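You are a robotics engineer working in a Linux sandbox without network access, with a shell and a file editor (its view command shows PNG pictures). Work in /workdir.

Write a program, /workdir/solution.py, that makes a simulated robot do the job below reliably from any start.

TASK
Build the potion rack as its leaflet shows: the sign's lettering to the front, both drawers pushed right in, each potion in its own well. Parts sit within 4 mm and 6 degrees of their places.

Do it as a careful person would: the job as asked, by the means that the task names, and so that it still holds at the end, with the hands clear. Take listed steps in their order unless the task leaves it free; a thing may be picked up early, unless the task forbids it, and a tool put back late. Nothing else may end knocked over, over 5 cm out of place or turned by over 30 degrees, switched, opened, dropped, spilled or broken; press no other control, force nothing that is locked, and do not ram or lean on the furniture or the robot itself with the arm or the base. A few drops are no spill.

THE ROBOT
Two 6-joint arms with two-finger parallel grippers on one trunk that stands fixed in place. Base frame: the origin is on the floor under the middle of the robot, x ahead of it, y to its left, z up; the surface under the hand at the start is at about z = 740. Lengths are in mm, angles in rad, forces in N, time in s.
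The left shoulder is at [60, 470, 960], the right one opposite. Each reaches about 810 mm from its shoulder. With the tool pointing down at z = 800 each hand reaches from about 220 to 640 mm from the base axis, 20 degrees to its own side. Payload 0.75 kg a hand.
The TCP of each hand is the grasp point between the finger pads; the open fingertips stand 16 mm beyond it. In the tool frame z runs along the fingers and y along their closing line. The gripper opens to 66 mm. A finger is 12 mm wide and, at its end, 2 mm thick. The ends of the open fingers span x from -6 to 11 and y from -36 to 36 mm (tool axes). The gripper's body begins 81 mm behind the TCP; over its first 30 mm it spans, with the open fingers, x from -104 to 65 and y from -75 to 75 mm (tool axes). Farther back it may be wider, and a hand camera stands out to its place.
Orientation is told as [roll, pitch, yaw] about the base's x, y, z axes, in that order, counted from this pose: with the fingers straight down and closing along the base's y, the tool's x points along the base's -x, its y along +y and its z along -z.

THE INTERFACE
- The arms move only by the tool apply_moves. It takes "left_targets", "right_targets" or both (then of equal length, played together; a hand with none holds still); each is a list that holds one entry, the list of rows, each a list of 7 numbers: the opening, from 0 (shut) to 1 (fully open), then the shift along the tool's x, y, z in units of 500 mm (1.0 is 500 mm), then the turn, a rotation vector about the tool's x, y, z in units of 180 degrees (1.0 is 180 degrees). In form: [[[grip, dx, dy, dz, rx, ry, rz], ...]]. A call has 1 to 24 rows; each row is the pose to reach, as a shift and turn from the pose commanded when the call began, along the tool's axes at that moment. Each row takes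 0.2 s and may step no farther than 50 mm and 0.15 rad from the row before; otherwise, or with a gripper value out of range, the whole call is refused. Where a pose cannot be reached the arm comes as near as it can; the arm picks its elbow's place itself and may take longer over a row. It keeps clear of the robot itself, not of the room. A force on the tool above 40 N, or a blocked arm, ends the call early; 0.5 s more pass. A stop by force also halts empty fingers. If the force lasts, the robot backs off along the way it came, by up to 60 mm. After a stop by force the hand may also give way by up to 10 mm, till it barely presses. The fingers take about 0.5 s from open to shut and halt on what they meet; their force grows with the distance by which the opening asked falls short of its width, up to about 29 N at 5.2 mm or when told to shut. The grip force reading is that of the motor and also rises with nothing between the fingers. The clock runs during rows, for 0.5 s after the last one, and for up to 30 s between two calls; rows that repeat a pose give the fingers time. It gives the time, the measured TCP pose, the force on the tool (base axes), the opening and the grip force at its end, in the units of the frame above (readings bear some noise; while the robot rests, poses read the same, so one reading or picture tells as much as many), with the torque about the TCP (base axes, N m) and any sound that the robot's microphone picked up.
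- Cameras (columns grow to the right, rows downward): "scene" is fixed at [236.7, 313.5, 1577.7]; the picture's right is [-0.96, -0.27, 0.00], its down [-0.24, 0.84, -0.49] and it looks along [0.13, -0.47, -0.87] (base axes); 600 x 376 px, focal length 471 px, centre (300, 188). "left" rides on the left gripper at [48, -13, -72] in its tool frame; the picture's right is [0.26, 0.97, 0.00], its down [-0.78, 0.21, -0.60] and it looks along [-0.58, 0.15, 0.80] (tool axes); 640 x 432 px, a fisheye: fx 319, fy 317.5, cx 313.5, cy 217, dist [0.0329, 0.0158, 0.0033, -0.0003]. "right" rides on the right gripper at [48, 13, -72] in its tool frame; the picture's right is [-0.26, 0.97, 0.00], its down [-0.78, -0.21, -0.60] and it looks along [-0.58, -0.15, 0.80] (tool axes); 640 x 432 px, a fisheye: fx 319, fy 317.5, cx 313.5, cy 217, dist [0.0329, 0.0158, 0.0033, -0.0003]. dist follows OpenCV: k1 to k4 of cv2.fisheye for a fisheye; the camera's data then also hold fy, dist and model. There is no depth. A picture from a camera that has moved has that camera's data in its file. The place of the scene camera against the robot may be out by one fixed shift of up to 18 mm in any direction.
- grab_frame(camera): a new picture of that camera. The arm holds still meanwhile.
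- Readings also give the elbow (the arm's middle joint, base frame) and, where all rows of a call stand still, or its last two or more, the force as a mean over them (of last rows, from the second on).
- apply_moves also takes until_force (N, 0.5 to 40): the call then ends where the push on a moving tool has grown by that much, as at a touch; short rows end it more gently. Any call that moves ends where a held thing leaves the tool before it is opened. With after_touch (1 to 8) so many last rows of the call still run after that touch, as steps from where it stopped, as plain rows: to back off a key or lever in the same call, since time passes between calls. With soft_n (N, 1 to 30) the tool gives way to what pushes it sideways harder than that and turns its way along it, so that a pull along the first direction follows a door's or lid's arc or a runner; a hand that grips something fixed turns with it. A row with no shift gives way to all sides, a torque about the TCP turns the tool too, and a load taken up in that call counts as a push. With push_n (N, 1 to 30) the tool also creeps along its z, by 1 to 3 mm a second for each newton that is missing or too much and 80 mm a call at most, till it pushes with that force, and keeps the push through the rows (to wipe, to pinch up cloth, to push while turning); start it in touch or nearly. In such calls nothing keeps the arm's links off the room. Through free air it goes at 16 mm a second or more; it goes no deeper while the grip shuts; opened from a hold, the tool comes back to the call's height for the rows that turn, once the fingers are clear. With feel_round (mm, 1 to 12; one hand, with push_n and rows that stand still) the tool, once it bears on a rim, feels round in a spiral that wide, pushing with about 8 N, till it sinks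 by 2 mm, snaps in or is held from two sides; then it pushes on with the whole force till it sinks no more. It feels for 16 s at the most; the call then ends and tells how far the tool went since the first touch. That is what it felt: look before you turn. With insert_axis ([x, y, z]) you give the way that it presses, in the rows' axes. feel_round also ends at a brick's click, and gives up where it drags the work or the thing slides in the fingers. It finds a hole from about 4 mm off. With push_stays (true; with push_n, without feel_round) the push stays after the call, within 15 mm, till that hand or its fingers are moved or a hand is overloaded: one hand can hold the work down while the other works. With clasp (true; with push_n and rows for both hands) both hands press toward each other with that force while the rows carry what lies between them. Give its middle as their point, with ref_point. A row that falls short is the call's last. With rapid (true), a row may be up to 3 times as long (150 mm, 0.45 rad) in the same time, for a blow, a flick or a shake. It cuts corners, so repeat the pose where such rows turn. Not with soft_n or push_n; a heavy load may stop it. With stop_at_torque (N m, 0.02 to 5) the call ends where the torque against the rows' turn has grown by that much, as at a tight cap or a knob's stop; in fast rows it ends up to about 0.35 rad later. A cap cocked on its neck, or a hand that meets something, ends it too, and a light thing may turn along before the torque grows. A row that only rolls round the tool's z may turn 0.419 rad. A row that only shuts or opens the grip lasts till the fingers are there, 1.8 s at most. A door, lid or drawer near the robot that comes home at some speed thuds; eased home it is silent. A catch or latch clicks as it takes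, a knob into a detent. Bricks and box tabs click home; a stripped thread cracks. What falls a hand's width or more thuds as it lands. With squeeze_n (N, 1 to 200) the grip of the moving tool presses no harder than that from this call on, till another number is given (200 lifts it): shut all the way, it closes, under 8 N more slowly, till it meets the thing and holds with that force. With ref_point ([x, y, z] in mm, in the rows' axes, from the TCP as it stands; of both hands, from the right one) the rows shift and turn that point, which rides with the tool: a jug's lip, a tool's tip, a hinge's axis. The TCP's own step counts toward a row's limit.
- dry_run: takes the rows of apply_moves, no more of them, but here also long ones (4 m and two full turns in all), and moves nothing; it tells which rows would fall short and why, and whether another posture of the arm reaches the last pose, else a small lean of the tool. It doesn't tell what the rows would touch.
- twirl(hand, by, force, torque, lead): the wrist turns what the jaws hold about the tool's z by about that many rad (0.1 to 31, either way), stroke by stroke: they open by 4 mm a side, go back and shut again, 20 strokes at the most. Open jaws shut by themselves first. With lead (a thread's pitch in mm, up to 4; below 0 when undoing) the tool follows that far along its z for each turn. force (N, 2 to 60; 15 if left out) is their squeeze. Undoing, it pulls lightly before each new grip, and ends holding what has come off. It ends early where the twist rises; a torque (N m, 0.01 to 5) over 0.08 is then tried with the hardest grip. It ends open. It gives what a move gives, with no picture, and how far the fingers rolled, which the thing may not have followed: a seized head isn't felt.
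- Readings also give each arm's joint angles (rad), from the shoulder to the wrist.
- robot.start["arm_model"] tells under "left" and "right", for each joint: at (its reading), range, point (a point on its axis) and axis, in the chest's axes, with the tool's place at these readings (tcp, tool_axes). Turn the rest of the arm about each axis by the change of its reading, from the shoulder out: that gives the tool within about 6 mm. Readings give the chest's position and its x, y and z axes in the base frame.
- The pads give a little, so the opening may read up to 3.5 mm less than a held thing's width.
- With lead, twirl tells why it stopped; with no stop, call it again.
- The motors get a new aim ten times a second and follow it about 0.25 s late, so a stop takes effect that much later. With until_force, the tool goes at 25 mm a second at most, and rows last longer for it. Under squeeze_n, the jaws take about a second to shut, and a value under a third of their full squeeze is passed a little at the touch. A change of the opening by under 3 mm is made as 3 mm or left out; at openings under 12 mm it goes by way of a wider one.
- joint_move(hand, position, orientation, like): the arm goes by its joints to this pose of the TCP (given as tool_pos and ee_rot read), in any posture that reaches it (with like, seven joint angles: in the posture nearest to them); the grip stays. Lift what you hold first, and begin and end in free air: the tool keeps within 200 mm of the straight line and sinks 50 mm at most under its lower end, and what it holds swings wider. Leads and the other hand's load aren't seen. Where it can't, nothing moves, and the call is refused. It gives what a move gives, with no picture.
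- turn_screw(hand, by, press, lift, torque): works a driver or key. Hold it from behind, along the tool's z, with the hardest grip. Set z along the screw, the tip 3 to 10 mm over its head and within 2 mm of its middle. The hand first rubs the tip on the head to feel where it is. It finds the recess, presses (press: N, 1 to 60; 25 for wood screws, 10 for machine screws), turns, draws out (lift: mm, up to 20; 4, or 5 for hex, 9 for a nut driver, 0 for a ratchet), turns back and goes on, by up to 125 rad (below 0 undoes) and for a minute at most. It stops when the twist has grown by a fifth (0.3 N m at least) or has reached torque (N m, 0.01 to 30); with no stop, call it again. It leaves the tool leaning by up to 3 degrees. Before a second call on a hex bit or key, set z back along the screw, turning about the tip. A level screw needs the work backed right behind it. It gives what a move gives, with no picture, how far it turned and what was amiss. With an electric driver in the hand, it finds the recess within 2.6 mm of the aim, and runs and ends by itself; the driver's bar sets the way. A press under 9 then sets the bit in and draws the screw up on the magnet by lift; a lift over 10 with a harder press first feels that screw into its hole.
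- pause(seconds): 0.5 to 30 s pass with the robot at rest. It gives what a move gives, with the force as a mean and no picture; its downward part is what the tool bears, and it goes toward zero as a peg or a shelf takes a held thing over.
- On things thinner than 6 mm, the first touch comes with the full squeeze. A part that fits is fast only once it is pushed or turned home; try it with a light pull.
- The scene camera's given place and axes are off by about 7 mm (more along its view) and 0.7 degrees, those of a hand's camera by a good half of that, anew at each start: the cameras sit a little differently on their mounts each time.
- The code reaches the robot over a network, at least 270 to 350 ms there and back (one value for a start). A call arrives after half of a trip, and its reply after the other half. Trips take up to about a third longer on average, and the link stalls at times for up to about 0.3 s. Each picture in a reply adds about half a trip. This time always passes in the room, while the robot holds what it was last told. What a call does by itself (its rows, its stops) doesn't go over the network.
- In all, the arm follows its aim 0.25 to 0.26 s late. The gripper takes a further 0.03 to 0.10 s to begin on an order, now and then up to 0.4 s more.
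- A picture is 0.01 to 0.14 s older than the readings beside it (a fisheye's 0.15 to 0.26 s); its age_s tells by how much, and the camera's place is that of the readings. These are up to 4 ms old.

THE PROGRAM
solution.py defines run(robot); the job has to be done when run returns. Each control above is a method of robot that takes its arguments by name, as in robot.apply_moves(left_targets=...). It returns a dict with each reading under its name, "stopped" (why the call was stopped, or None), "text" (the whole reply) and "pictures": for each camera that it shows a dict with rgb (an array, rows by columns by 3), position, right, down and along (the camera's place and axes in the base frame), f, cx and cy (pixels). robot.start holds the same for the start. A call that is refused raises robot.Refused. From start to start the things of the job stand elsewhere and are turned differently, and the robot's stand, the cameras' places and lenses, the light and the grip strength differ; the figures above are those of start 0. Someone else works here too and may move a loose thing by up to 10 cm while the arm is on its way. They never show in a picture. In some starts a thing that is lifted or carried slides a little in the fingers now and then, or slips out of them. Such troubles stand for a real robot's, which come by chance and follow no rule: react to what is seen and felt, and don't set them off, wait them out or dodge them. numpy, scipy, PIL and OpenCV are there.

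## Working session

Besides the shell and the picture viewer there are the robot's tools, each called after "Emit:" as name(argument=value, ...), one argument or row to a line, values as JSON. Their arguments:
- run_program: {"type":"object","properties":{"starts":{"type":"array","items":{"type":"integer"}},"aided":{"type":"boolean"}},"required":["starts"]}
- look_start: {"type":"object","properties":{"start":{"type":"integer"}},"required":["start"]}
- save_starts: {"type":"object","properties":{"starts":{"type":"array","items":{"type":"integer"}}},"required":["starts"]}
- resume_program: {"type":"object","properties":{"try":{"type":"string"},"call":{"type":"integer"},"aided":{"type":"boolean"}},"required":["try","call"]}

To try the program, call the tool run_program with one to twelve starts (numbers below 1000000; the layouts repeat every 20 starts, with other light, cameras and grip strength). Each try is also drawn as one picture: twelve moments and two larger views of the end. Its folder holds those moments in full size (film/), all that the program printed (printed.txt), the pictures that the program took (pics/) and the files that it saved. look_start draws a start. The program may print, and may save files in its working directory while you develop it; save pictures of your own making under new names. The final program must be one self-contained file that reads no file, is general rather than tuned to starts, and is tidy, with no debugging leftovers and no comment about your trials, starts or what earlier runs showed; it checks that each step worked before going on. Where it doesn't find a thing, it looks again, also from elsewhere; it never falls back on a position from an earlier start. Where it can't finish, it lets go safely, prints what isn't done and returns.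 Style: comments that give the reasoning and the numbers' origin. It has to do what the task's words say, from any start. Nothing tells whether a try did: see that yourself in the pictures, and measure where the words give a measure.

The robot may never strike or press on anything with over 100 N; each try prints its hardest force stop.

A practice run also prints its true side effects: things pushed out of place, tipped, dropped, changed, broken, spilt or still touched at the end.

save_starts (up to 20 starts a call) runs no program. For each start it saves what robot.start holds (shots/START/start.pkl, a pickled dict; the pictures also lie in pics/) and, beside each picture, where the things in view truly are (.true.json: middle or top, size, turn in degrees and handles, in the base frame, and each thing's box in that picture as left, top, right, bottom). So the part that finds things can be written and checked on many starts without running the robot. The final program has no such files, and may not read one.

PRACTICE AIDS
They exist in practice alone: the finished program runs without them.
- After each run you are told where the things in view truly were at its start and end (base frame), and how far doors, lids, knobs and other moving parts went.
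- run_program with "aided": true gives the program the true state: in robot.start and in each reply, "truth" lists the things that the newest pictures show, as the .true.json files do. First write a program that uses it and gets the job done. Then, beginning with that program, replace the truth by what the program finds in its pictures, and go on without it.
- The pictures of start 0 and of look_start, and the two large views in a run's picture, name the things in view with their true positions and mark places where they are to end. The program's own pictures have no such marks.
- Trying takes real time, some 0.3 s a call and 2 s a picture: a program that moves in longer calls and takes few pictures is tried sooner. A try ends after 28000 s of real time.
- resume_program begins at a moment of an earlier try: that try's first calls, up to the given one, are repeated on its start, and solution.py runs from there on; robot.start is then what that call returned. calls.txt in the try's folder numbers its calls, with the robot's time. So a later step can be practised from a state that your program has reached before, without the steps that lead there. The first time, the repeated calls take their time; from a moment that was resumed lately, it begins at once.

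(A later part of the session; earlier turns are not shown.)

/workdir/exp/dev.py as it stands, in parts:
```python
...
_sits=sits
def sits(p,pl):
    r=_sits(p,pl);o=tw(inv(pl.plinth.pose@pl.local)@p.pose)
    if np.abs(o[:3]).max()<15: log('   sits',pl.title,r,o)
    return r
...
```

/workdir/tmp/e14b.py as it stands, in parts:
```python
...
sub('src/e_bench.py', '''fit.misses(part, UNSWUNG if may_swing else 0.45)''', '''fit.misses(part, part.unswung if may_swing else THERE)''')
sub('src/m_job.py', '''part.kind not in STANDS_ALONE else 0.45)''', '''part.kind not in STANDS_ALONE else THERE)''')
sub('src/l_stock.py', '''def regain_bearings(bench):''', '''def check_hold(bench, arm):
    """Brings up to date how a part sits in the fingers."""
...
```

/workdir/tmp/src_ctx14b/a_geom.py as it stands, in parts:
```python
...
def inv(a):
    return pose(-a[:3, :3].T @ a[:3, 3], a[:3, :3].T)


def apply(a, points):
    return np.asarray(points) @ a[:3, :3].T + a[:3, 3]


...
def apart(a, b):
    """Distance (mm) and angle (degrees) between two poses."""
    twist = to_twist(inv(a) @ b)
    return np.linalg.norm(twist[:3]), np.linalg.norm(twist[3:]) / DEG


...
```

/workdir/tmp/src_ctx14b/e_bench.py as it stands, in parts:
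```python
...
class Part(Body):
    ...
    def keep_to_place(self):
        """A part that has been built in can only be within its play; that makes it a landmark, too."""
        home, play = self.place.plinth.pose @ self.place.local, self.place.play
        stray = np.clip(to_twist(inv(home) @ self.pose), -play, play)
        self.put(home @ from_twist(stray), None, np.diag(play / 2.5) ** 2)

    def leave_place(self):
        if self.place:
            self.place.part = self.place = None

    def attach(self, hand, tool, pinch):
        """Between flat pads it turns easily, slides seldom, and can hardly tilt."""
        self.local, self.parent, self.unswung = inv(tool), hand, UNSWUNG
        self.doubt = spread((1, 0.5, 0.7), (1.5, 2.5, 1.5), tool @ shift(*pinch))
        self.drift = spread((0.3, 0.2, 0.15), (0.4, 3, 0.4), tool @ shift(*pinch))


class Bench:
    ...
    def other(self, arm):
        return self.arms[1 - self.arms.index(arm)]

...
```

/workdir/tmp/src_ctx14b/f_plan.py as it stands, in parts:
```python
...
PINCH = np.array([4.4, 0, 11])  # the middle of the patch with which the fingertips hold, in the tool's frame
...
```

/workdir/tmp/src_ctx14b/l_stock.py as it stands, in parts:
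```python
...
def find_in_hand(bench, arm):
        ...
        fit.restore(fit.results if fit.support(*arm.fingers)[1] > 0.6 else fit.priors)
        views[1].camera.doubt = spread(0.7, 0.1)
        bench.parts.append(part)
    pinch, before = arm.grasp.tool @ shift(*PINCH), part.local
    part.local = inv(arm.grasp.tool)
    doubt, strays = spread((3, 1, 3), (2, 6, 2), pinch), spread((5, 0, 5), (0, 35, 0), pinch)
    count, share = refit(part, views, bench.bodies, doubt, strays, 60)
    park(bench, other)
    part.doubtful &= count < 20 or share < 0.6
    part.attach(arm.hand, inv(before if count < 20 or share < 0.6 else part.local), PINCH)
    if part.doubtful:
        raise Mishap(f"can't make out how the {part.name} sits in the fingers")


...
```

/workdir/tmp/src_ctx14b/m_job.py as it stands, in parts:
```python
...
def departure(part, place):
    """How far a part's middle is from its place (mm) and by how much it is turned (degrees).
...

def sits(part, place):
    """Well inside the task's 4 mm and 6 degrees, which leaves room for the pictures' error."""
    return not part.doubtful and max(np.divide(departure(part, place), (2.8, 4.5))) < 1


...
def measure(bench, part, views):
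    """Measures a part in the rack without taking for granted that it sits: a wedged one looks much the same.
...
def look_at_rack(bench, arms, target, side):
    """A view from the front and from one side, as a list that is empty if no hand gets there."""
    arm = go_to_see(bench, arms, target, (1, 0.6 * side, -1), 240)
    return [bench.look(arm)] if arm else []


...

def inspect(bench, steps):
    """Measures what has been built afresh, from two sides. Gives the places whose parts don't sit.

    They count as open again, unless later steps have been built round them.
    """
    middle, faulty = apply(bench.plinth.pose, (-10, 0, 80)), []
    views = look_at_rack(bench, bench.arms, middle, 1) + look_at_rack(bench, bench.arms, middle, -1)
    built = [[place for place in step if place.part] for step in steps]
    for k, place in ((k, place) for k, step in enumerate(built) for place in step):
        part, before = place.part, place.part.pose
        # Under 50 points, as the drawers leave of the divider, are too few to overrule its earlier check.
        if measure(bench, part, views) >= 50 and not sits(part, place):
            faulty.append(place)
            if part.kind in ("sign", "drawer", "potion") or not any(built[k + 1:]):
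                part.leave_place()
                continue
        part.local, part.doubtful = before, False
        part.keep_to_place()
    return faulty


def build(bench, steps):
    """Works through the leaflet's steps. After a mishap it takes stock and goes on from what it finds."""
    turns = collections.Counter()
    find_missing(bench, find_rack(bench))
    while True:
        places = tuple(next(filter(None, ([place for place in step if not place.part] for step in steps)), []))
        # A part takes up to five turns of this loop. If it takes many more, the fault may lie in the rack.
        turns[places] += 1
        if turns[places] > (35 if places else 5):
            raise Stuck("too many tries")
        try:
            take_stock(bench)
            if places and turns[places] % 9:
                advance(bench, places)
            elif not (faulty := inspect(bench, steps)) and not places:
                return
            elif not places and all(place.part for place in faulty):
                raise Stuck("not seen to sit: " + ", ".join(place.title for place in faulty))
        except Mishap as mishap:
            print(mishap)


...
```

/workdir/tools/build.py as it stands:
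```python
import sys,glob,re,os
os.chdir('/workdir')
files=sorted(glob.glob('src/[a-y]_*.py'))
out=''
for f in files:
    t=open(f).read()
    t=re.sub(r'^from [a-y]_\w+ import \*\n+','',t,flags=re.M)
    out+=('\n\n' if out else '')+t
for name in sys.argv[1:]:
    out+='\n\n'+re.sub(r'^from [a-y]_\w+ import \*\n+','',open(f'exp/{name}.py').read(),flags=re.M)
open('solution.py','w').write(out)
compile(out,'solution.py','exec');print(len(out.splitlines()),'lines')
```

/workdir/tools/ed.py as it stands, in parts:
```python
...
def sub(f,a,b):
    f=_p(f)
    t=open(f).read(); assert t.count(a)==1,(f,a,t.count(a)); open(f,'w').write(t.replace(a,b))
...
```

```bash
cd /workdir && grep -n "inspect" -A16 runs/048_start519/log.txt | grep -v "lean" | cut -c1-220 | tail -60; grep -n "sign isn't" -B3 -A14 runs/048_start519/log.txt | cut -c1-220
```

```text
407:[555] inspect 
408-   look557 r marks=979,0.90 hand[-0.4 -0.3 -0.3  0.1  0.1  0. ]
409-   look559 r marks=1026,0.92 hand[-0.7  0.2  0.1 -0.2 -0.2  0.1]
410-   refit side 2 views 112,0.97 moved[ 0.3  0.2 -0.4  0.1  0.1 -0.1] err[ 0.9 -0.4 -0.5] 1s
411-   sits left side True [ 0.6  0.6 -0.5 -0.   0.2 -0.2]
412-   refit side 2 views 135,0.88 moved[-0.6  0.2  3.  -0.  -0.4  0.1] err[-0.7 -0.9  3. ] 1s
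413-   sits right side False [-0.4  0.1  3.  -0.  -0.3 -0.1]
414-   refit divider 2 views 33,0.88 moved[ 0.6 -0.2  0.1 -0.3 -0.5  0.3] err[ 0.8  0.2 -0.5] 0s
415-   refit tread 2 views 231,0.80 moved[-0.  -0.8 -0.3 -0.  -0.2 -0. ] err[ 0.3 -0.7 -0. ] 1s
416-   sits lower tread True [ 0.3  0.3 -0.  -0.1 -0.3 -0.1]
417-   refit tread 2 views 252,0.83 moved[ 0.1  0.  -0.1  0.1 -0.1  0. ] err[ 0.3 -0.6  0.2] 1s
418-   sits upper tread True [ 0.3  0.4  0.2  0.  -0.3 -0. ]
419-   refit sign 2 views 335,0.98 moved[-0.3 -0.1  0.3 -0.1 -0.3 -0.3] err[ 0.  -0.5  0.8] 1s
420-   sits sign True [ 0.6  0.5  0.8 -0.1 -1.5 -0.5]
421-   refit drawer 2 views 114,0.84 moved[ 0.6 -1.1 -0.2 -2.1 -1.1 -0.6] err[ 1.   0.2 -0.3] 1s
422-   sits left drawer True [-0.1 -1.5 -0.3 -2.3 -1.4  0.2]
423-   refit drawer 2 views 106,0.85 moved[-0.   0.7  0.1  2.6 -0.5  1.6] err[ 0.1 -1.1 -0.1] 1s
208-   look279 r marks=94,0.98 hand[ 1.7 -0.4 -0.1 -0.5  0.1 -0. ] sign=17,0.82 at[  94.  -222.1    0.1    0.1    0.9    0.1] err[ 0.3 -1.1  0.1]
209-   look281 r marks=92,0.98 hand[-0.  -0.2  0.1 -0.  -0.   0. ] sign=20,0.70 at[  94.1 -222.     0.1    0.2    0.7    0.1] err[ 0.4 -1.1  0.1]
210-   look285 r marks=17,1.00 hand[-0.  -0.   0.4  0.  -0.   0. ] sign=39,0.61 w=4.9 slid[1.3 1.1] at[  94.1 -222.3   32.8   -0.6    1.1    0. ] err[-0.5 -0.  -0.2] DOUBT:sign
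211:[285] !! the sign isn't where it was
212-== checkpoint 285
213-   look287 r marks=18,1.00 hand[-0.   0.   0.2  0.  -0.   0. ] sign=39,0.61 w=4.9 slid[1.3 1.2] at[  94.  -222.    33.7   -0.5    1.4    0.1] err[-0.5 -0.8 -0.3] DOUBT:sign
214-[287] find_in_hand sign
215-   look289 r marks=123,0.97 hand[-0.  -0.4 -0.5 -0.  -0.1  0. ]
216-   look292 l marks=318,0.94 hand[ 2.1  0.8 -0.8  0.6 -0.3  0.2]
217-   refit sign 2 views 242,0.94 moved[ 0.1 -1.9  1.2 -0.5 -0.2 -0.6] err[-0.9 -2.7 -2.4] 5s
218-[294] seat sign R 1.3 p[ 0 0 27] z[ 0 5 -9] cam[-0 -9 -5] str574 pivot[-3.  0.  0.] entry[  3.5  -2.5  19.5   0.  -10.    0. ]
219-   look297 r marks=110,0.82 hand[ 0.3 -1.1  0.3 -0.2  0.   0. ] sign=35,0.70 w=4.9 slid[2.  1.3] at[ 53.7  -2.4 185.1  -1.   -9.8   0.4] err[ 0.3 -2.1  1.8]
220-   look299 r marks=118,0.81 hand[ 0.1  0.2 -0.1 -0.1 -0.1 -0. ] sign=36,0.73 w=4.9 slid[2.1 2. ] at[ 55.   -3.5 175.3  -0.7 -10.5  -0. ] err[ 0.3 -2.2  1.9]
221-      lean302 cmd[  3.5  -2.5  19.5   0.  -10.    0. ] now[ 1.7 -4.4 10.  -0.4 -9.2 -0.1] F[1.3 0.7 0.8] depth 9.5
222-    sweep (array([0., 1., 0.]), 12.147058823529411, np.float64(7.0)) [ 1.7 -4.4 10.  -0.4 -9.2 -0.1]
223-    sweep (array([-1., -0., -0.]), 2.5, np.float64(14.0)) [ 1.7 -4.4 10.  -0.4 -9.2 -0.1]
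224-      lean303 cmd[  1.5  -2.5  10.    0.  -10.    0. ] now[ 2.7 -2.3  4.1  0.4 -9.5 -0.6] F[ 3.5  2.2 10.5] depth 15.4
225-      lean304 cmd[  1.5  -2.5   4.1   0.  -10.    0. ] now[ 3.1 -1.1  3.1  0.8 -9.7 -0.6] F[ 3.1  2.  13.2] depth 16.4
```

```bash
cd /workdir && cat > tmp/e14c.py <<'EOF'
from ed import *
sub('src/l_stock.py', '''    part.doubtful &= count < 20 or share < 0.6
    part.attach(arm.hand, inv(before if count < 20 or share < 0.6 else part.local), PINCH)
''', '''    found = count >= 20 and share > 0.6
    has_moved = max(apart(inv(before), inv(part.local))) > 3  # mm or degrees; the view from the side is no better
    part.attach(arm.hand, inv(part.local if found and has_moved else before), PINCH)
    part.doubtful &= not found
''')
sub('src/m_job.py', '''def sits(part, place):
    """Well inside the task's 4 mm and 6 degrees, which leaves room for the pictures' error."""
    return not part.doubtful and max(np.divide(departure(part, place), (2.8, 4.5))) < 1
''', '''def sits(part, place, margin=0.28):
    """Within the task's 4 mm and 6 degrees, less a share of them as a margin for the pictures' error."""
    return not part.doubtful and max(np.divide(departure(part, place), (4, 6))) < 1 - margin
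''')
sub('src/m_job.py', '''        part, before = place.part, place.part.pose
        # Under 50 points, as the drawers leave of the divider, are too few to overrule its earlier check.
        if measure(bench, part, views) >= 50 and not sits(part, place):
            faulty.append(place)
            if part.kind in ("sign", "drawer", "potion") or not any(built[k + 1:]):
                part.leave_place()
                continue
''', '''        part, before = place.part, place.part.pose
        # Under 50 points, as the drawers leave of the divider, are too few to overrule its earlier check.
        if measure(bench, part, views) >= 50 and not sits(part, place):
            if part.kind in ("sign", "drawer", "potion") or not any(built[k + 1:]):
                part.leave_place()
                faulty.append(place)
                continue
            if not sits(part, place, margin=0):
                faulty.append(place)
''')
EOF
./py tmp/e14c.py; for s in 315 521 516 520 522; do echo == $s; grep -n "!!\|DOUBT\|find_in_hand\|seating.*False\|sits.*False" runs/048_start$s/log.txt | cut -c1-230; done
```

```text
== 315
92:[119] !! the left arm has stopped in row 13 (left hand): the held thing left the tool; the commanded pose is now the measured one
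94:[120] !! the divider has slipped out
115:   look167 r marks=164,0.92 hand[ 0.4 -0.3  0.3 -0.1 -0.1 -0. ] divider=33,0.55 w=6.8 slid[3.6 0.7] at[-11.5  -2.1  24.9  -3.  -12.6   0.1] err[ 2.2 -0.9 -2.2] DOUBT:divider
116:[167] !! the divider isn't where it was
119:[170] find_in_hand divider
260:[386] !! the drawer has slid in the fingers
422:[585] !! the rack is built
423:[587] !! real 944 s
== 521
157:   look219 l marks=170,1.00 hand[ 0.3 -0.3  0.1  0.   0.1 -0.1] tread=66,0.00 at[-49.4 225.3   0.3   0.1  -0.  180. ] err[75.6  3.3  0.3] DOUBT:tread
158:[219] !! the tread isn't where it was
437:[574] !! the rack is built
438:[576] !! real 931 s
== 516
384:[496] !! the rack is built
385:[498] !! real 789 s
== 520
394:[507] !! the rack is built
395:[509] !! real 798 s
== 522
408:[545] !! the rack is built
409:[547] !! real 798 s
```

```bash
cd /workdir && ./py tools/build.py dev && rm -rf tmp/src_ctx14b && cp -r src tmp/src_ctx14b
```

```text
3032 lines
```

Emit:
run_program(
  starts=[523,524,525,526,527,528,529,530,531,532],
  aided=true,
)

```text
start 523: the program ran to its end; ended at 1042 s after 527 calls; force stops 0; side effects: none; picture: runs/049_start523/film.png
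truly, at the start (base frame, mm): stepped side middle [568.0, 276.0, 831.0], turned 0.0 degrees; bottle tread middle [443.0, 280.0, 756.0], turned -75.0 degrees; herb drawer middle [472.0, -151.0, 766.0], turned -80.0 degrees; stepped side middle [508.0, 264.0, 831.0], turned -180.0 degrees; bottle tread middle [305.0, 161.0, 756.0], turned -84.0 degrees; herb drawer middle [472.0, -248.0, 766.0], turned -105.0 degrees; drawer divider middle [538.0, 168.0, 773.0], turned -90.0 degrees; potions sign middle [571.0, -202.0, 769.0], turned -90.0 degrees; red potion middle [378.0, -227.0, 774.0], turned -90.0 degrees; yellow potion middle [378.0, -115.0, 774.0], turned -90.0 degrees; blue potion middle [365.0, -299.0, 774.0], turned 29.0 degrees; green potion middle [353.0, -171.0, 774.0], turned -90.0 degrees; potion rack plinth middle [478.0, 20.0, 764.0], turned -90.0 degrees; potion rack board middle [453.0, 20.0, 750.0], turned -90.0 degrees; potion rack leaflet middle [761.0, 105.0, 873.0], turned -94.0 degrees
truly, at the end (base frame, mm): stepped side middle [485.0, -45.0, 837.0], turned -90.0 degrees; bottle tread middle [494.0, 21.0, 854.0], turned 90.0 degrees; herb drawer middle [459.0, 54.0, 786.0], turned -90.0 degrees; stepped side middle [485.0, 87.0, 837.0], turned -90.0 degrees; bottle tread middle [450.0, 21.0, 812.0], turned 90.0 degrees; herb drawer middle [459.0, -11.0, 786.0], turned -90.0 degrees; drawer divider middle [466.0, 21.0, 780.0], turned -90.0 degrees; potions sign middle [529.0, 20.0, 919.0], turned -90.0 degrees; red potion middle [450.0, 49.0, 835.0], turned -31.0 degrees; yellow potion middle [451.0, -7.0, 835.0], turned -27.0 degrees; blue potion middle [494.0, 49.0, 877.0], turned -75.0 degrees; green potion middle [494.0, -7.0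, 877.0], turned -60.0 degrees; tea towel middle [598.0, -453.0, 760.0], its own corners [[591.0, -586.0, 741.0], [657.0, -471.0, 742.0], [541.0, -348.0, 741.0], [570.0, -538.0, 759.0]], 23% lying open
[525] the rack is built
[527] real 907 s

start 524: the program ran to its end; ended at 1041 s after 555 calls; force stops 0; side effects: none; picture: runs/049_start524/film.png
truly, at the start (base frame, mm): stepped side middle [568.0, 326.0, 831.0], turned 0.0 degrees; bottle tread middle [428.0, 295.0, 756.0], turned -90.0 degrees; herb drawer middle [472.0, -101.0, 766.0], turned -80.0 degrees; stepped side middle [508.0, 314.0, 831.0], turned -180.0 degrees; bottle tread middle [327.0, 231.0, 756.0], turned -112.0 degrees; herb drawer middle [472.0, -198.0, 766.0], turned -105.0 degrees; drawer divider middle [538.0, 218.0, 773.0], turned -90.0 degrees; potions sign middle [571.0, -152.0, 769.0], turned -90.0 degrees; red potion middle [378.0, -177.0, 774.0], turned -90.0 degrees; yellow potion middle [371.0, -81.0, 774.0], turned -24.0 degrees; blue potion middle [353.0, -233.0, 774.0], turned -90.0 degrees; green potion middle [334.0, -124.0, 774.0], turned -76.0 degrees; potion rack plinth middle [478.0, 70.0, 764.0], turned -90.0 degrees; potion rack board middle [453.0, 70.0, 750.0], turned -90.0 degrees
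truly, at the end (base frame, mm): stepped side middle [484.0, 137.0, 837.0], turned -90.0 degrees; bottle tread middle [449.0, 71.0, 812.0], turned 90.0 degrees; herb drawer middle [458.0, 38.0, 786.0], turned -90.0 degrees; stepped side middle [484.0, 5.0, 837.0], turned -90.0 degrees; bottle tread middle [493.0, 71.0, 854.0], turned 90.0 degrees; herb drawer middle [458.0, 103.0, 786.0], turned -90.0 degrees; drawer divider middle [466.0, 71.0, 780.0], turned -90.0 degrees; potions sign middle [528.0, 70.0, 919.0], turned -90.0 degrees; red potion middle [449.0, 99.0, 835.0], turned 159.0 degrees; yellow potion middle [449.0, 43.0, 835.0], turned 10.0 degrees; blue potion middle [492.0, 99.0, 877.0], turned 172.0 degrees; green potion middle [492.0, 43.0, 877.0], turned -78.0 degrees; tea towel middle [598.0, -403.0, 760.0], its own corners [[591.0, -536.0, 741.0], [657.0, -421.0, 742.0], [541.0, -298.0, 741.0], [570.0, -488.0, 759.0]], 23% lying open
[177] the tread has slid in the fingers
[552] the rack is built
[555] real 915 s

start 525: the program ran to its end; ended at 1077 s after 548 calls; force stops 0; side effects: none; picture: runs/049_start525/film.png
truly, at the start (base frame, mm): stepped side middle [568.0, 276.0, 831.0], turned 0.0 degrees; bottle tread middle [450.0, 245.0, 756.0], turned -94.0 degrees; herb drawer middle [472.0, -151.0, 766.0], turned -80.0 degrees; stepped side middle [508.0, 264.0, 831.0], turned -180.0 degrees; bottle tread middle [324.0, 213.0, 756.0], turned -71.0 degrees; herb drawer middle [472.0, -248.0, 766.0], turned -105.0 degrees; drawer divider middle [538.0, 168.0, 773.0], turned -90.0 degrees; potions sign middle [571.0, -202.0, 769.0], turned -90.0 degrees; red potion middle [378.0, -227.0, 774.0], turned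 -90.0 degrees; yellow potion middle [378.0, -115.0, 774.0], turned -90.0 degrees; blue potion middle [353.0, -283.0, 774.0], turned -90.0 degrees; green potion middle [353.0, -171.0, 774.0], turned -90.0 degrees; potion rack plinth middle [478.0, 20.0, 764.0], turned -90.0 degrees; potion rack board middle [453.0, 20.0, 750.0], turned -90.0 degrees; potion rack leaflet middle [769.0, 35.0, 873.0], turned -75.0 degrees
truly, at the end (base frame, mm): stepped side middle [483.0, -45.0, 837.0], turned -90.0 degrees; bottle tread middle [492.0, 21.0, 854.0], turned -90.0 degrees; herb drawer middle [457.0, 53.0, 786.0], turned -90.0 degrees; stepped side middle [484.0, 87.0, 837.0], turned -90.0 degrees; bottle tread middle [449.0, 21.0, 812.0], turned 90.0 degrees; herb drawer middle [457.0, -12.0, 786.0], turned -90.0 degrees; drawer divider middle [465.0, 21.0, 780.0], turned -90.0 degrees; potions sign middle [527.0, 20.0, 919.0], turned -90.0 degrees; red potion middle [448.0, 49.0, 835.0], turned -17.0 degrees; yellow potion middle [448.0, -7.0, 835.0], turned 137.0 degrees; blue potion middle [492.0, 49.0, 877.0], turned 165.0 degrees; green potion middle [492.0, -7.0, 877.0], turned -67.0 degrees; tea towel middle [598.0, -453.0, 760.0], its own corners [[591.0, -586.0, 741.0], [657.0, -471.0, 742.0], [541.0, -348.0, 741.0], [570.0, -538.0, 759.0]], 23% lying open
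[151] the left arm has stopped in row 6 (left hand): the held thing left the tool; the commanded pose is now the measured one
[152] the tread has slipped out
[547] the rack is built
[548] real 961 s

start 526: the program ran to its end; ended at 1032 s after 538 calls; force stops 0; side effects: none; picture: runs/049_start526/film.png
truly, at the start (base frame, mm): stepped side middle [618.0, 276.0, 831.0], turned 0.0 degrees; bottle tread middle [478.0, 245.0, 756.0], turned -90.0 degrees; herb drawer middle [522.0, -151.0, 766.0], turned -80.0 degrees; stepped side middle [558.0, 264.0, 831.0], turned -180.0 degrees; bottle tread middle [397.0, 217.0, 756.0], turned 98.0 degrees; herb drawer middle [522.0, -248.0, 766.0], turned -105.0 degrees; drawer divider middle [588.0, 168.0, 773.0], turned -90.0 degrees; potions sign middle [621.0, -202.0, 769.0], turned -90.0 degrees; red potion middle [428.0, -227.0, 774.0], turned -90.0 degrees; yellow potion middle [411.0, -115.0, 774.0], turned 18.0 degrees; blue potion middle [418.0, -268.0, 774.0], turned -179.0 degrees; green potion middle [403.0, -171.0, 774.0], turned -90.0 degrees; potion rack board middle [503.0, 20.0, 750.0], turned -90.0 degrees; potion rack plinth middle [528.0, 20.0, 764.0], turned -90.0 degrees
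truly, at the end (base frame, mm): stepped side middle [535.0, -46.0, 837.0], turned -90.0 degrees; bottle tread middle [499.0, 19.0, 812.0], turned -90.0 degrees; herb drawer middle [508.0, -12.0, 786.0], turned -90.0 degrees; stepped side middle [535.0, 86.0, 837.0], turned -90.0 degrees; bottle tread middle [544.0, 20.0, 854.0], turned -90.0 degrees; herb drawer middle [509.0, 53.0, 786.0], turned -90.0 degrees; drawer divider middle [516.0, 20.0, 780.0], turned -90.0 degrees; potions sign middle [578.0, 20.0, 919.0], turned -90.0 degrees; red potion middle [499.0, 48.0, 835.0], turned 161.0 degrees; yellow potion middle [499.0, -8.0, 835.0], turned 55.0 degrees; blue potion middle [543.0, 48.0, 877.0], turned 81.0 degrees; green potion middle [544.0, -8.0, 877.0], turned -92.0 degrees; tea towel middle [648.0, -453.0, 760.0], its own corners [[641.0, -586.0, 741.0], [707.0, -471.0, 742.0], [591.0, -348.0, 741.0], [620.0, -538.0, 759.0]], 23% lying open
[537] the rack is built
[538] real 926 s

start 527: the program ran to its end; ended at 913 s after 465 calls; force stops 0; side effects: none; picture: runs/049_start527/film.png
truly, at the start (base frame, mm): stepped side middle [518.0, 276.0, 831.0], turned 0.0 degrees; bottle tread middle [378.0, 245.0, 756.0], turned -90.0 degrees; herb drawer middle [422.0, -151.0, 766.0], turned -80.0 degrees; stepped side middle [458.0, 264.0, 831.0], turned -180.0 degrees; bottle tread middle [300.0, 245.0, 756.0], turned -90.0 degrees; herb drawer middle [422.0, -248.0, 766.0], turned -105.0 degrees; drawer divider middle [488.0, 168.0, 773.0], turned -90.0 degrees; potions sign middle [521.0, -202.0, 769.0], turned -90.0 degrees; red potion middle [328.0, -227.0, 774.0], turned -90.0 degrees; yellow potion middle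 [328.0, -115.0, 774.0], turned -90.0 degrees; blue potion middle [303.0, -283.0, 774.0], turned -90.0 degrees; green potion middle [303.0, -171.0, 774.0], turned -90.0 degrees; potion rack plinth middle [428.0, 20.0, 764.0], turned -90.0 degrees; potion rack board middle [403.0, 20.0, 750.0], turned -90.0 degrees
truly, at the end (base frame, mm): stepped side middle [435.0, -45.0, 837.0], turned -90.0 degrees; bottle tread middle [400.0, 22.0, 812.0], turned -90.0 degrees; herb drawer middle [409.0, 54.0, 786.0], turned -90.0 degrees; stepped side middle [435.0, 87.0, 837.0], turned -90.0 degrees; bottle tread middle [444.0, 22.0, 854.0], turned 90.0 degrees; herb drawer middle [409.0, -11.0, 786.0], turned -90.0 degrees; drawer divider middle [416.0, 21.0, 780.0], turned -90.0 degrees; potions sign middle [479.0, 21.0, 919.0], turned -90.0 degrees; red potion middle [401.0, 50.0, 835.0], turned 169.0 degrees; yellow potion middle [400.0, -6.0, 835.0], turned -22.0 degrees; blue potion middle [444.0, 49.0, 877.0], turned 163.0 degrees; green potion middle [444.0, -6.0, 877.0], turned -170.0 degrees; tea towel middle [548.0, -453.0, 760.0], its own corners [[541.0, -586.0, 741.0], [607.0, -471.0, 742.0], [491.0, -348.0, 741.0], [520.0, -538.0, 759.0]], 23% lying open
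[463] the rack is built
[465] real 845 s

start 528: the program ran to its end; ended at 1074 s after 541 calls; force stops 0; side effects: none; picture: runs/049_start528/film.png
truly, at the start (base frame, mm): stepped side middle [568.0, 126.0, 831.0], turned 0.0 degrees; bottle tread middle [428.0, 95.0, 756.0], turned -90.0 degrees; herb drawer middle [472.0, -301.0, 766.0], turned -80.0 degrees; stepped side middle [508.0, 114.0, 831.0], turned -180.0 degrees; bottle tread middle [317.0, 101.0, 756.0], turned -98.0 degrees; herb drawer middle [472.0, -398.0, 766.0], turned -105.0 degrees; drawer divider middle [538.0, 18.0, 773.0], turned -90.0 degrees; potions sign middle [571.0, -352.0, 769.0], turned -90.0 degrees; red potion middle [378.0, -377.0, 774.0], turned -90.0 degrees; yellow potion middle [397.0, -289.0, 774.0], turned 88.0 degrees; blue potion middle [353.0, -433.0, 774.0], turned -90.0 degrees; green potion middle [353.0, -321.0, 774.0], turned -90.0 degrees; potion rack plinth middle [478.0, -130.0, 764.0], turned -90.0 degrees; potion rack board middle [453.0, -130.0, 750.0], turned -90.0 degrees
truly, at the end (base frame, mm): stepped side middle [484.0, -65.0, 837.0], turned -90.0 degrees; bottle tread middle [493.0, -131.0, 854.0], turned -90.0 degrees; herb drawer middle [458.0, -163.0, 786.0], turned -90.0 degrees; stepped side middle [484.0, -197.0, 837.0], turned -90.0 degrees; bottle tread middle [449.0, -131.0, 812.0], turned -90.0 degrees; herb drawer middle [458.0, -98.0, 786.0], turned -90.0 degrees; drawer divider middle [465.0, -131.0, 780.0], turned 90.0 degrees; potions sign middle [528.0, -130.0, 919.0], turned -90.0 degrees; red potion middle [449.0, -103.0, 835.0], turned 80.0 degrees; yellow potion middle [450.0, -159.0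, 835.0], turned -88.0 degrees; blue potion middle [493.0, -103.0, 877.0], turned 143.0 degrees; green potion middle [493.0, -159.0, 877.0], turned 35.0 degrees; potion rack plinth middle [478.0, -130.0, 764.0], turned -90.0 degrees; potion rack board middle [453.0, -130.0, 750.0], turned -90.0 degrees; potion rack leaflet middle [781.0, -122.0, 873.0], turned -89.0 degrees
[541] Traceback (most recent call last):
  File "solution.py", line 3023, in run
    else: _run(robot)
          ~~~~^^^^^^^
  File "solution.py", line 2866, in run
    build(bench, steps)
    ~~~~~^^^^^^^^^^^^^^
  File "solution.py", line 2843, in build
    elif not (faulty := inspect(bench, steps)) and not places:
                        ~~~~~~~^^^^^^^^^^^^^^
  File "solution.py", line 2921, in new
    log(f'[{DEV["calls"]}] {name}',fn(*a,**k));return old(*a,**k)
                                                      ~~~^^^^^^^^
  File "solution.py", line 2822, in inspect
    if not sits(part, place, margin=0):
           ~~~~^^^^^^^^^^^^^^^^^^^^^^^
TypeError: sits() got an unexpected keyword argument 'margin'

[541] real 962 s

start 529: the program ran to its end; ended at 1114 s after 543 calls; force stops 0; side effects: none; picture: runs/049_start529/film.png
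truly, at the start (base frame, mm): stepped side middle [568.0, 326.0, 831.0], turned 0.0 degrees; bottle tread middle [422.0, 339.0, 756.0], turned 101.0 degrees; herb drawer middle [468.0, -84.0, 766.0], turned 97.0 degrees; stepped side middle [508.0, 314.0, 831.0], turned -180.0 degrees; bottle tread middle [324.0, 251.0, 756.0], turned 79.0 degrees; herb drawer middle [472.0, -198.0, 766.0], turned -105.0 degrees; drawer divider middle [538.0, 218.0, 773.0], turned -90.0 degrees; potions sign middle [571.0, -152.0, 769.0], turned -90.0 degrees; red potion middle [378.0, -177.0, 774.0], turned -90.0 degrees; yellow potion middle [392.0, -80.0, 774.0], turned -134.0 degrees; blue potion middle [353.0, -233.0, 774.0], turned -90.0 degrees; green potion middle [353.0, -121.0, 774.0], turned -90.0 degrees; potion rack plinth middle [478.0, 70.0, 764.0], turned -90.0 degrees; potion rack board middle [453.0, 70.0, 750.0], turned -90.0 degrees; potion rack leaflet middle [728.0, 136.0, 873.0], turned -87.0 degrees
truly, at the end (base frame, mm): stepped side middle [483.0, 137.0, 837.0], turned -90.0 degrees; bottle tread middle [448.0, 72.0, 812.0], turned -90.0 degrees; herb drawer middle [457.0, 104.0, 786.0], turned -90.0 degrees; stepped side middle [483.0, 5.0, 837.0], turned -90.0 degrees; bottle tread middle [492.0, 71.0, 854.0], turned -90.0 degrees; herb drawer middle [456.0, 39.0, 786.0], turned -90.0 degrees; drawer divider middle [464.0, 71.0, 780.0], turned -90.0 degrees; potions sign middle [527.0, 71.0, 919.0], turned -90.0 degrees; yellow potion middle [448.0, 44.0, 835.0], turned -108.0 degrees; blue potion middle [492.0, 99.0, 877.0], turned 161.0 degrees; green potion middle [492.0, 44.0, 877.0], turned -67.0 degrees; tea towel middle [598.0, -403.0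, 760.0], its own corners [[591.0, -536.0, 741.0], [657.0, -421.0, 742.0], [541.0, -298.0, 741.0], [570.0, -488.0, 759.0]], 23% lying open
[159] the left arm has stopped in row 5 (left hand): the held thing left the tool; the commanded pose is now the measured one
[160] the tread has slipped out
[541] the rack is built
[543] real 1012 s

start 530: the program ran to its end; ended at 1030 s after 542 calls; force stops 0; side effects: none; picture: runs/049_start530/film.png
truly, at the start (base frame, mm): stepped side middle [568.0, 176.0, 831.0], turned 0.0 degrees; bottle tread middle [432.0, 170.0, 756.0], turned 83.0 degrees; herb drawer middle [472.0, -251.0, 766.0], turned -80.0 degrees; stepped side middle [508.0, 164.0, 831.0], turned -180.0 degrees; bottle tread middle [318.0, 74.0, 756.0], turned 88.0 degrees; herb drawer middle [472.0, -348.0, 766.0], turned -105.0 degrees; drawer divider middle [538.0, 68.0, 773.0], turned -90.0 degrees; potions sign middle [571.0, -302.0, 769.0], turned -90.0 degrees; red potion middle [391.0, -321.0, 774.0], turned 156.0 degrees; yellow potion middle [378.0, -215.0, 774.0], turned -90.0 degrees; blue potion middle [367.0, -390.0, 774.0], turned -157.0 degrees; green potion middle [353.0, -271.0, 774.0], turned -90.0 degrees; potion rack plinth middle [478.0, -80.0, 764.0], turned -90.0 degrees; potion rack board middle [453.0, -80.0, 750.0], turned -90.0 degrees
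truly, at the end (base frame, mm): stepped side middle [485.0, -145.0, 837.0], turned -90.0 degrees; bottle tread middle [494.0, -79.0, 854.0], turned 90.0 degrees; herb drawer middle [458.0, -47.0, 786.0], turned -90.0 degrees; stepped side middle [485.0, -13.0, 837.0], turned -90.0 degrees; bottle tread middle [450.0, -79.0, 812.0], turned 90.0 degrees; herb drawer middle [459.0, -112.0, 786.0], turned -90.0 degrees; drawer divider middle [466.0, -80.0, 780.0], turned 90.0 degrees; potions sign middle [529.0, -79.0, 919.0], turned -90.0 degrees; red potion middle [451.0, -51.0, 835.0], turned -43.0 degrees; yellow potion middle [450.0, -107.0, 835.0], turned -9.0 degrees; blue potion middle [494.0, -51.0, 877.0], turned 76.0 degrees; green potion middle [494.0, -107.0, 877.0], turned 27.0 degrees; tea towel middle [598.0, -553.0, 760.0], its own corners [[592.0, -685.0, 741.0], [658.0, -571.0, 742.0], [541.0, -448.0, 741.0], [571.0, -637.0, 759.0]], 23% lying open
[36]     seating left side -> False [ 1.3  0.1 26.6  5.5 -4.3 -1.2]
[540] the rack is built
[542] real 936 s

start 531: the program ran to its end; ended at 966 s after 493 calls; force stops 0; side effects: none; picture: runs/049_start531/film.png
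truly, at the start (base frame, mm): stepped side middle [518.0, 226.0, 831.0], turned 0.0 degrees; bottle tread middle [376.0, 207.0, 756.0], turned 81.0 degrees; herb drawer middle [422.0, -201.0, 766.0], turned -80.0 degrees; stepped side middle [458.0, 214.0, 831.0], turned -180.0 degrees; bottle tread middle [300.0, 195.0, 756.0], turned -90.0 degrees; herb drawer middle [422.0, -298.0, 766.0], turned -105.0 degrees; drawer divider middle [488.0, 118.0, 773.0], turned -90.0 degrees; potions sign middle [521.0, -252.0, 769.0], turned -90.0 degrees; red potion middle [330.0, -289.0, 774.0], turned -102.0 degrees; yellow potion middle [328.0, -165.0, 774.0], turned -90.0 degrees; blue potion middle [303.0, -333.0, 774.0], turned -90.0 degrees; green potion middle [317.0, -210.0, 774.0], turned 57.0 degrees; potion rack plinth middle [428.0, -30.0, 764.0], turned -90.0 degrees; potion rack board middle [403.0, -30.0, 750.0], turned -90.0 degrees
truly, at the end (base frame, mm): stepped side middle [434.0, -95.0, 837.0], turned -90.0 degrees; bottle tread middle [443.0, -29.0, 854.0], turned -90.0 degrees; herb drawer middle [408.0, 4.0, 786.0], turned -90.0 degrees; stepped side middle [434.0, 37.0, 837.0], turned -90.0 degrees; bottle tread middle [399.0, -29.0, 812.0], turned 90.0 degrees; herb drawer middle [408.0, -61.0, 786.0], turned -90.0 degrees; drawer divider middle [416.0, -29.0, 780.0], turned -90.0 degrees; potions sign middle [478.0, -29.0, 919.0], turned -90.0 degrees; red potion middle [399.0, -1.0, 835.0], turned 53.0 degrees; yellow potion middle [400.0, -57.0, 835.0], turned -23.0 degrees; blue potion middle [443.0, -1.0, 877.0], turned -175.0 degrees; green potion middle [443.0, -56.0, 877.0], turned -28.0 degrees; tea towel middle [548.0, -503.0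, 760.0], its own corners [[542.0, -635.0, 741.0], [608.0, -521.0, 742.0], [491.0, -398.0, 741.0], [521.0, -587.0, 759.0]], 23% lying open
[491] the rack is built
[493] real 861 s

start 532: the program ran to its end; ended at 1075 s after 522 calls; force stops 0; side effects: none; picture: runs/049_start532/film.png
truly, at the start (base frame, mm): stepped side middle [518.0, 176.0, 831.0], turned 0.0 degrees; bottle tread middle [396.0, 115.0, 756.0], turned -104.0 degrees; herb drawer middle [422.0, -251.0, 766.0], turned -80.0 degrees; stepped side middle [458.0, 164.0, 831.0], turned -180.0 degrees; bottle tread middle [302.0, 164.0, 756.0], turned 76.0 degrees; herb drawer middle [422.0, -348.0, 766.0], turned -105.0 degrees; drawer divider middle [488.0, 68.0, 773.0], turned -90.0 degrees; potions sign middle [521.0, -302.0, 769.0], turned -90.0 degrees; red potion middle [328.0, -327.0, 774.0], turned -90.0 degrees; yellow potion middle [328.0, -215.0, 774.0], turned -90.0 degrees; blue potion middle [303.0, -383.0, 774.0], turned -90.0 degrees; green potion middle [303.0, -271.0, 774.0], turned -90.0 degrees; potion rack plinth middle [428.0, -80.0, 764.0], turned -90.0 degrees; potion rack board middle [403.0, -80.0, 750.0], turned -90.0 degrees
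truly, at the end (base frame, mm): stepped side middle [435.0, -146.0, 837.0], turned -90.0 degrees; bottle tread middle [400.0, -81.0, 812.0], turned -90.0 degrees; herb drawer middle [408.0, -48.0, 786.0], turned -90.0 degrees; stepped side middle [435.0, -14.0, 837.0], turned -90.0 degrees; bottle tread middle [444.0, -80.0, 854.0], turned 90.0 degrees; herb drawer middle [409.0, -113.0, 786.0], turned -90.0 degrees; drawer divider middle [416.0, -80.0, 780.0], turned 90.0 degrees; potions sign middle [478.0, -80.0, 919.0], turned -90.0 degrees; red potion middle [400.0, -53.0, 835.0], turned 65.0 degrees; yellow potion middle [400.0, -109.0, 835.0], turned 118.0 degrees; blue potion middle [444.0, -52.0, 877.0], turned 130.0 degrees; green potion middle [444.0, -109.0, 877.0], turned 25.0 degrees; tea towel middle [548.0, -553.0, 760.0], its own corners [[542.0, -685.0, 741.0], [608.0, -571.0, 742.0], [491.0, -448.0, 741.0], [521.0, -637.0, 759.0]], 23% lying open
[326] the right arm has stopped in row 6 (right hand): the held thing left the tool; the commanded pose is now the measured one
[327] the drawer has slipped out
[520] the rack is built
[522] real 962 s
```

```bash
cd /workdir && sed -i 's/^def sits(p,pl):/def sits(p,pl,**k):/; s/r=_sits(p,pl);/r=_sits(p,pl,**k);/' exp/dev.py && grep "inspect" -A14 runs/049_start528/log.txt | cut -c1-160 | head -16; echo; grep "red potion" runs/049_start529/log.txt | tail -4 | cut -c1-200; echo; grep -n "seat left side" -A32 runs/049_start530/log.txt | cut -c1-200
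```

```text
[537] inspect 
   look539 r marks=985,0.91 hand[-0.4 -0.1  0.1  0.   0.1 -0.1]
   look541 r marks=995,0.89 hand[-1.3  1.  -0.6  0.1 -0.2  0. ]
   refit side 2 views 93,0.96 moved[ 0.2  0.  -0.7  0.1  0.2 -0. ] err[ 0.3  1.3 -0.7] 0s
   sits left side True [ 0.2  0.2 -0.7 -0.1  0.1 -0.1]
   refit side 2 views 124,0.94 moved[ 0.3  0.2 -0.5 -0.1 -0.3  0.1] err[ 0.2  1.1 -0.6] 0s
   sits right side True [ 0.4 -0.  -0.6 -0.1 -0.1  0. ]
   refit divider 2 views 51,0.73 moved[ 1.   3.3  2.3 -0.7 -3.3  6. ] err[-0.1  4.3  1.8] 0s
   sits divider False [ 1.4  3.4  2.3  0.1 -3.3  6.4]
[541] !! Traceback (most recent call last):
  File "solution.py", line 3023, in run
    else: _run(robot)
          ~~~~^^^^^^^
  File "solution.py", line 2866, in run
    build(bench, steps)
--

   sits red potion True [ 1.4  0.1 -0.  -0.1 -0.8 -0.1]
[537] settle_in red potion [ 1.4  0.1 -0.  -0.1 -0.8 -0.1]
   refit red potion 2 views 120,0.92 moved[ 1.3  0.1 -1.  -0.8 -0.1 -2.6] err[ 2.3  0.4 -1.1] 0s
   sits red potion True [ 2.6  0.2 -1.1 -0.6 -0.8 -2.7]

23:[18] seat left side L 0.9 p[-22  0 38] z[ 9 -0 -5] cam[-5 0 -9] str538 pivot[-36.   0.   0.] entry[ 4.   1.8 14.   3.  -7.8  0. ]
24-   look22 l marks=131,0.87 hand[ 0.6  0.6  1.1 -0.2 -0.3  0.4] side=50,0.96 w=6.8 slid[1.8 1. ] at[ 9.1 67.3 41.2  3.3 -7.9 -0.2] err[-0.2 -0.4  0.2]
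25-   look24 l marks=150,0.89 hand[ 0.1 -0.   0.6  0.1  0.  -0. ] side=52,0.89 w=6.8 slid[1.8 1. ] at[ 9.5 68.5 28.3  3.  -7.5  0. ] err[-0.2 -0.8  0.5]
26-      lean29 cmd[ 4.   1.8 14.   3.  -7.8  0. ] now[ 2.5 -1.2 13.8  2.3 -7.7 -0.2] F[-0.3  0.3  3.1] depth 0.2
27-    sweep (array([-0., -1., -0.]), 3, np.float64(4.0)) [ 2.5 -1.2 13.8  2.3 -7.7 -0.2]
28-      lean30 cmd[ 4.  -0.2 13.8  3.  -7.8  0. ] now[ 3.1 -1.3 13.4  3.3 -7.9 -0.4] F[-3.3  8.5  6.3] depth 0.6
29-      lean31 cmd[ 4.  -2.2 13.4  3.  -7.8  0. ] now[ 3.7 -2.1 13.6  3.4 -7.9 -0.3] F[-4.2  9.5  5.6] depth 0.4
30-      lean32 cmd[ 4.  -4.2 13.4  3.  -7.8  0. ] now[ 4.7 -2.6 13.3  3.8 -7.9 -0.3] F[-3.4  8.8  8.1] depth 0.7
31-      lean33 cmd[ 4.  -6.2 13.3  3.  -7.8  0. ] now[ 5.9 -3.1 13.3  3.9 -8.  -0.2] F[-3.5 13.   7.8] depth 0.7
32-      lean34 cmd[ 4.  -6.2 13.3  3.  -7.8  0. ] now[ 6.1 -3.3 13.4  3.9 -7.9 -0.1] F[-3.6 10.8  7.5] depth 0.6
33-   look35 l marks=134,1.00 hand[ 0.1  0.7 -0.   0.1  0.   0. ] side=46,0.82 w=7.2 slid[2.1 2.5] at[10.  63.8 23.   5.1 -5.  -0.9] err[-0.2 -0.5  0.4]
34-[36] !!     seating left side -> False [ 1.3  0.1 26.6  5.5 -4.3 -1.2]
35-   look38 l marks=81,0.99 hand[ 0.1  0.5 -0.3  0.  -0.1  0.1] side=53,0.97 w=6.8 slid[2.3 1.4] at[ 8.6 63.8 42.4 -3.4 -8.4  0.5] err[-1.4 -1.5  0.4]
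36-   look40 l marks=91,0.93 hand[-0.2 -0.   0.1  0.1  0.1 -0.1] side=47,0.92 w=6.8 slid[2.3 1.5] at[ 9.6 65.2 28.8 -3.4 -7.4  0.3] err[-0.9 -1.   1. ]
37-      lean45 cmd[ 4.  -1.8 14.  -3.  -7.8  0. ] now[ 4.3 -2.4 13.9 -3.1 -8.   0.2] F[-1.9  4.1  4.2] depth 0.1
38-    sweep (array([0., 1., 0.]), 3, np.float64(4.0)) [ 4.3 -2.4 13.9 -3.1 -8.   0.2]
39-      lean46 cmd[ 4.   0.2 13.9 -3.  -7.8  0. ] now[ 4.4 -2.4 13.9 -2.8 -8.   0.1] F[-0.9  0.3  5.1] depth 0.1
40-      lean47 cmd[ 4.   2.2 13.9 -3.  -7.8  0. ] now[ 4.8 -2.5 13.8 -3.  -8.5 -0.3] F[ 0.7 -3.5  8.1] depth 0.2
41-      lean48 cmd[ 4.   4.2 13.8 -3.  -7.8  0. ] now[ 5.  -1.8 13.7 -3.2 -8.5 -0.5] F[ 1.  -4.2  7.9] depth 0.3
42-      lean49 cmd[ 4.   6.2 13.7 -3.  -7.8  0. ] now[ 2.8  1.8  8.5 -3.3 -7.7 -0.5] F[ 1.7 -5.6  1.9] depth 5.5
43-      lean50 cmd[ 4.   5.3  8.5 -3.  -7.8  0. ] now[ 2.1  1.5  7.4 -3.5 -7.5 -0.3] F[-0.8 -1.   1.5] depth 6.6
44-   look51 l marks=150,0.83 hand[ 0.4 -0.9  0.2 -0.2  0.1  0. ] side=31,0.85 w=6.8 slid[2.3 1.8] at[ 7.5 66.5 17.5 -3.7 -7.1 -0.1] err[-0.7 -0.2  0.7]
45-      lean52 cmd[ 0.2  0.4  8.5 -3.7 -7.1 -0.1] now[ 1.2  0.3  7.8 -3.8 -7.   0.1] F[ 3.1 -3.6 -3.2] depth 6.2
46-      lean53 cmd[-1.3  0.4  8.5 -3.7 -7.1 -0.1] now[ 0.4  0.8 10.  -3.9 -7.1  0. ] F[ 3.5 -4.8 -3.8] depth 4.0
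47-      lean54 cmd[-2.8  0.4  8.5 -3.7 -7.1 -0.1] now[ 0.5  0.9 10.9 -4.  -7.2  0.3] F[ 4.6 -4.8 -2.1] depth 3.1
48-      lean55 cmd[-2.8  0.4  8.5  0.   0.   0. ] now[-1.4 -0.5 13.2 -0.7 -0.2  0.5] F[-1.3  2.1 -1.8] depth 0.8
49-      lean56 cmd[-2.8  0.4  8.5  0.   0.   0. ] now[-0.8  0.9  8.5 -0.4 -0.1  0.1] F[ 0.2 -0.9  2. ] depth 5.5
50-      lean57 cmd[0.  0.  4.5 0.  0.  0. ] now[-0.6  0.9  1.  -0.1  0.1 -0.2] F[-2.5  3.7  2.9] depth 13.0
51-      lean58 cmd[0. 0. 0. 0. 0. 0.] now[-0.3  0.7  0.4 -0.   0.  -0.2] F[-5.   5.9  5.8] depth 13.6
52-   look59 l marks=152,0.94 hand[-0.2 -0.4  0.3 -0.1  0.  -0. ] side=29,0.86 w=6.8 slid[2.2 1.2] at[ 6.4 66.3  6.6 -0.1 -0.5 -0.1] err[-1.4  0.4  0.6]
53-      lean60 cmd[ 0.4  0.4  0.3 -0.1 -0.5 -0.1] now[ 0.6 -0.1  0.3 -0.2 -0.5 -0.1] F[-3.7  3.8  2.7] depth 13.7
54-    seating left side -> True [ 0.6 -0.1  0.3 -0.2 -0.5 -0.1]
55-   look63 l marks=215,0.92 hand[-0.1  0.1 -0.2 -0.1 -0.   0.1] side=78,0.96 at[ 6.1 66.   5.7  0.1  0.2  0.2] err[ 0.5  0.9 -0.3]
```

View /workdir/runs/049_start529/film.png

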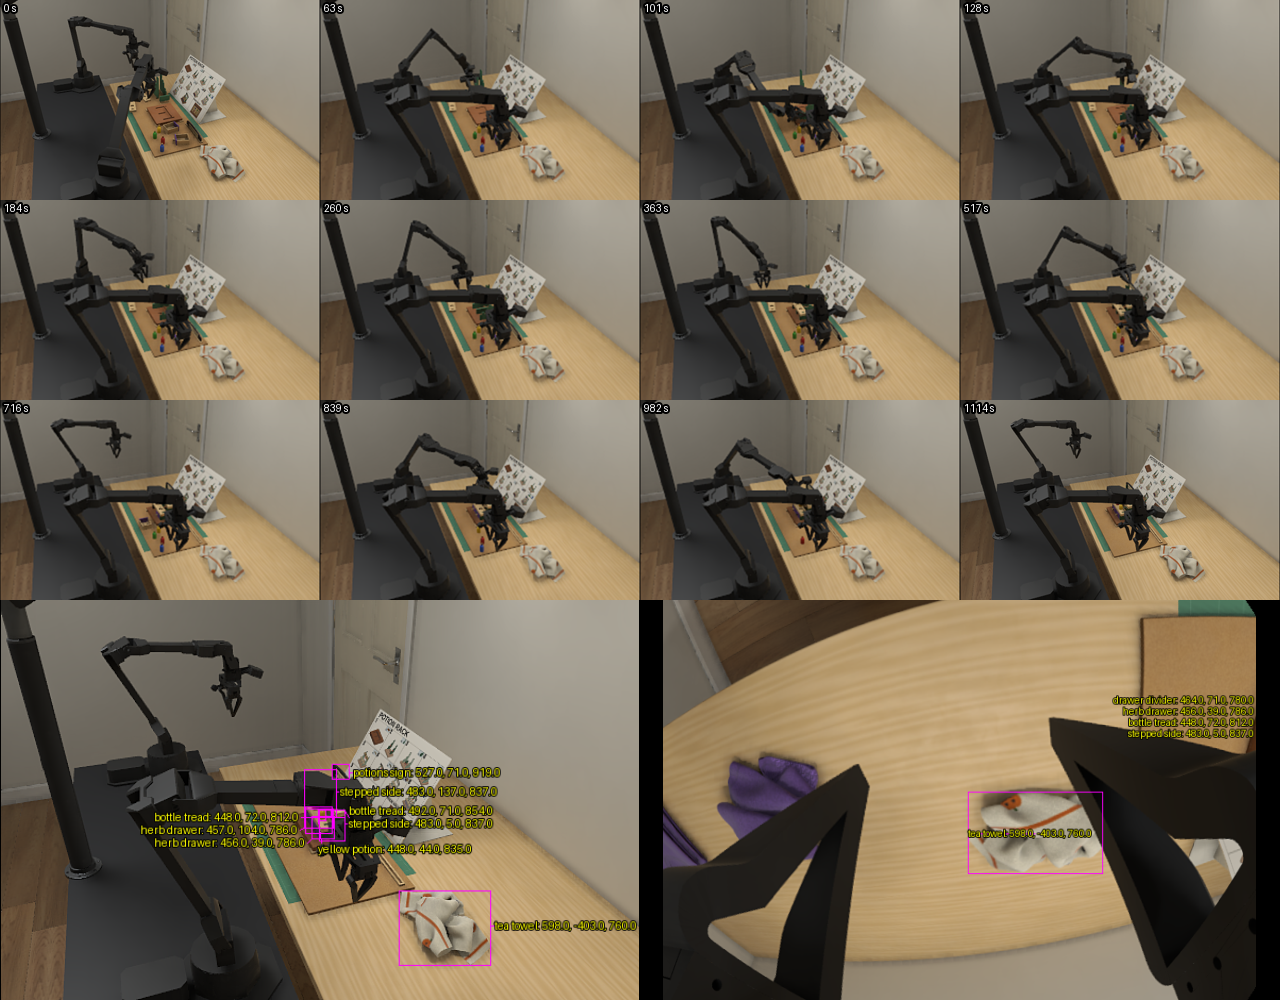

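```bash
cd /workdir && cat > tmp/e14d.py <<'EOF'
from ed import *
sub('src/m_job.py', '''def sits(part, place, margin=0.28):
    """Within the task's 4 mm and 6 degrees, less a share of them as a margin for the pictures' error."""
    return not part.doubtful and max(np.divide(departure(part, place), (4, 6))) < 1 - margin
''', '''def sits(part, place):
    """Well inside the task's 4 mm and 6 degrees, which leaves room for the pictures' error."""
    return not part.doubtful and max(np.divide(departure(part, place), (2.8, 4.5))) < 1
''')
s=open('src/m_job.py').read()
a=s.index('def inspect(bench, steps):'); b=s.index('def build(bench, steps):')
s=s[:a]+'''def inspect(bench, steps):
    """Measures what has been built afresh, from two sides. Gives the places whose parts don't sit.

    They count as open again, unless they bear other parts.
    """
    middle, faulty = apply(bench.plinth.pose, (-10, 0, 80)), []
    views = look_at_rack(bench, bench.arms, middle, 1) + look_at_rack(bench, bench.arms, middle, -1)
    built = [place for step in steps for place in step if place.part]
    if any(place.name == "tread" for place in built):
        # Little shows now of the plates that it lies on, but it can't sit unless they do.
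        built = [place for place in built if place.name not in ("side", "divider")]
    for place in built:
        part, before = place.part, place.part.pose
        # Under 50 edge points are too few to overrule the earlier check.
        if measure(bench, part, views) >= 50 and not sits(part, place):
            faulty.append(place)
            if not any(place in other.supports for other in built):
                part.leave_place()
                continue
        part.local, part.doubtful = before, False
        part.keep_to_place()
    return faulty


'''+s[b:]
open('src/m_job.py','w').write(s)
EOF
./py tmp/e14d.py; grep -h "refit tread 2 views" -A1 runs/04[789]_start*/log.txt | grep "sits" | awk '{print $4}' | sort | uniq -c; grep -h "sits" runs/04[789]_start*/log.txt | grep False | cut -c1-120; sed -n '/^def divider_solids/,/^def tread/p' src/b_shapes.py
```

```text
    100 True
   sits left drawer False [-0.8 -0.4 -5.3 -0.1  6.5  0.3]
   sits left drawer False [-4.9  3.  -2.5  5.6  3.4 -0.6]
   sits right side False [-0.4  0.1  3.  -0.  -0.3 -0.1]
   sits divider False [ 1.4  3.4  2.3  0.1 -3.3  6.4]
def divider_solids():
    return [box((-22, 22), about(0, PLATE), (0, 14), "green"), box((-35, 35), about(0, PLATE), (14, 49), "green")]


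def tread_solids():
```

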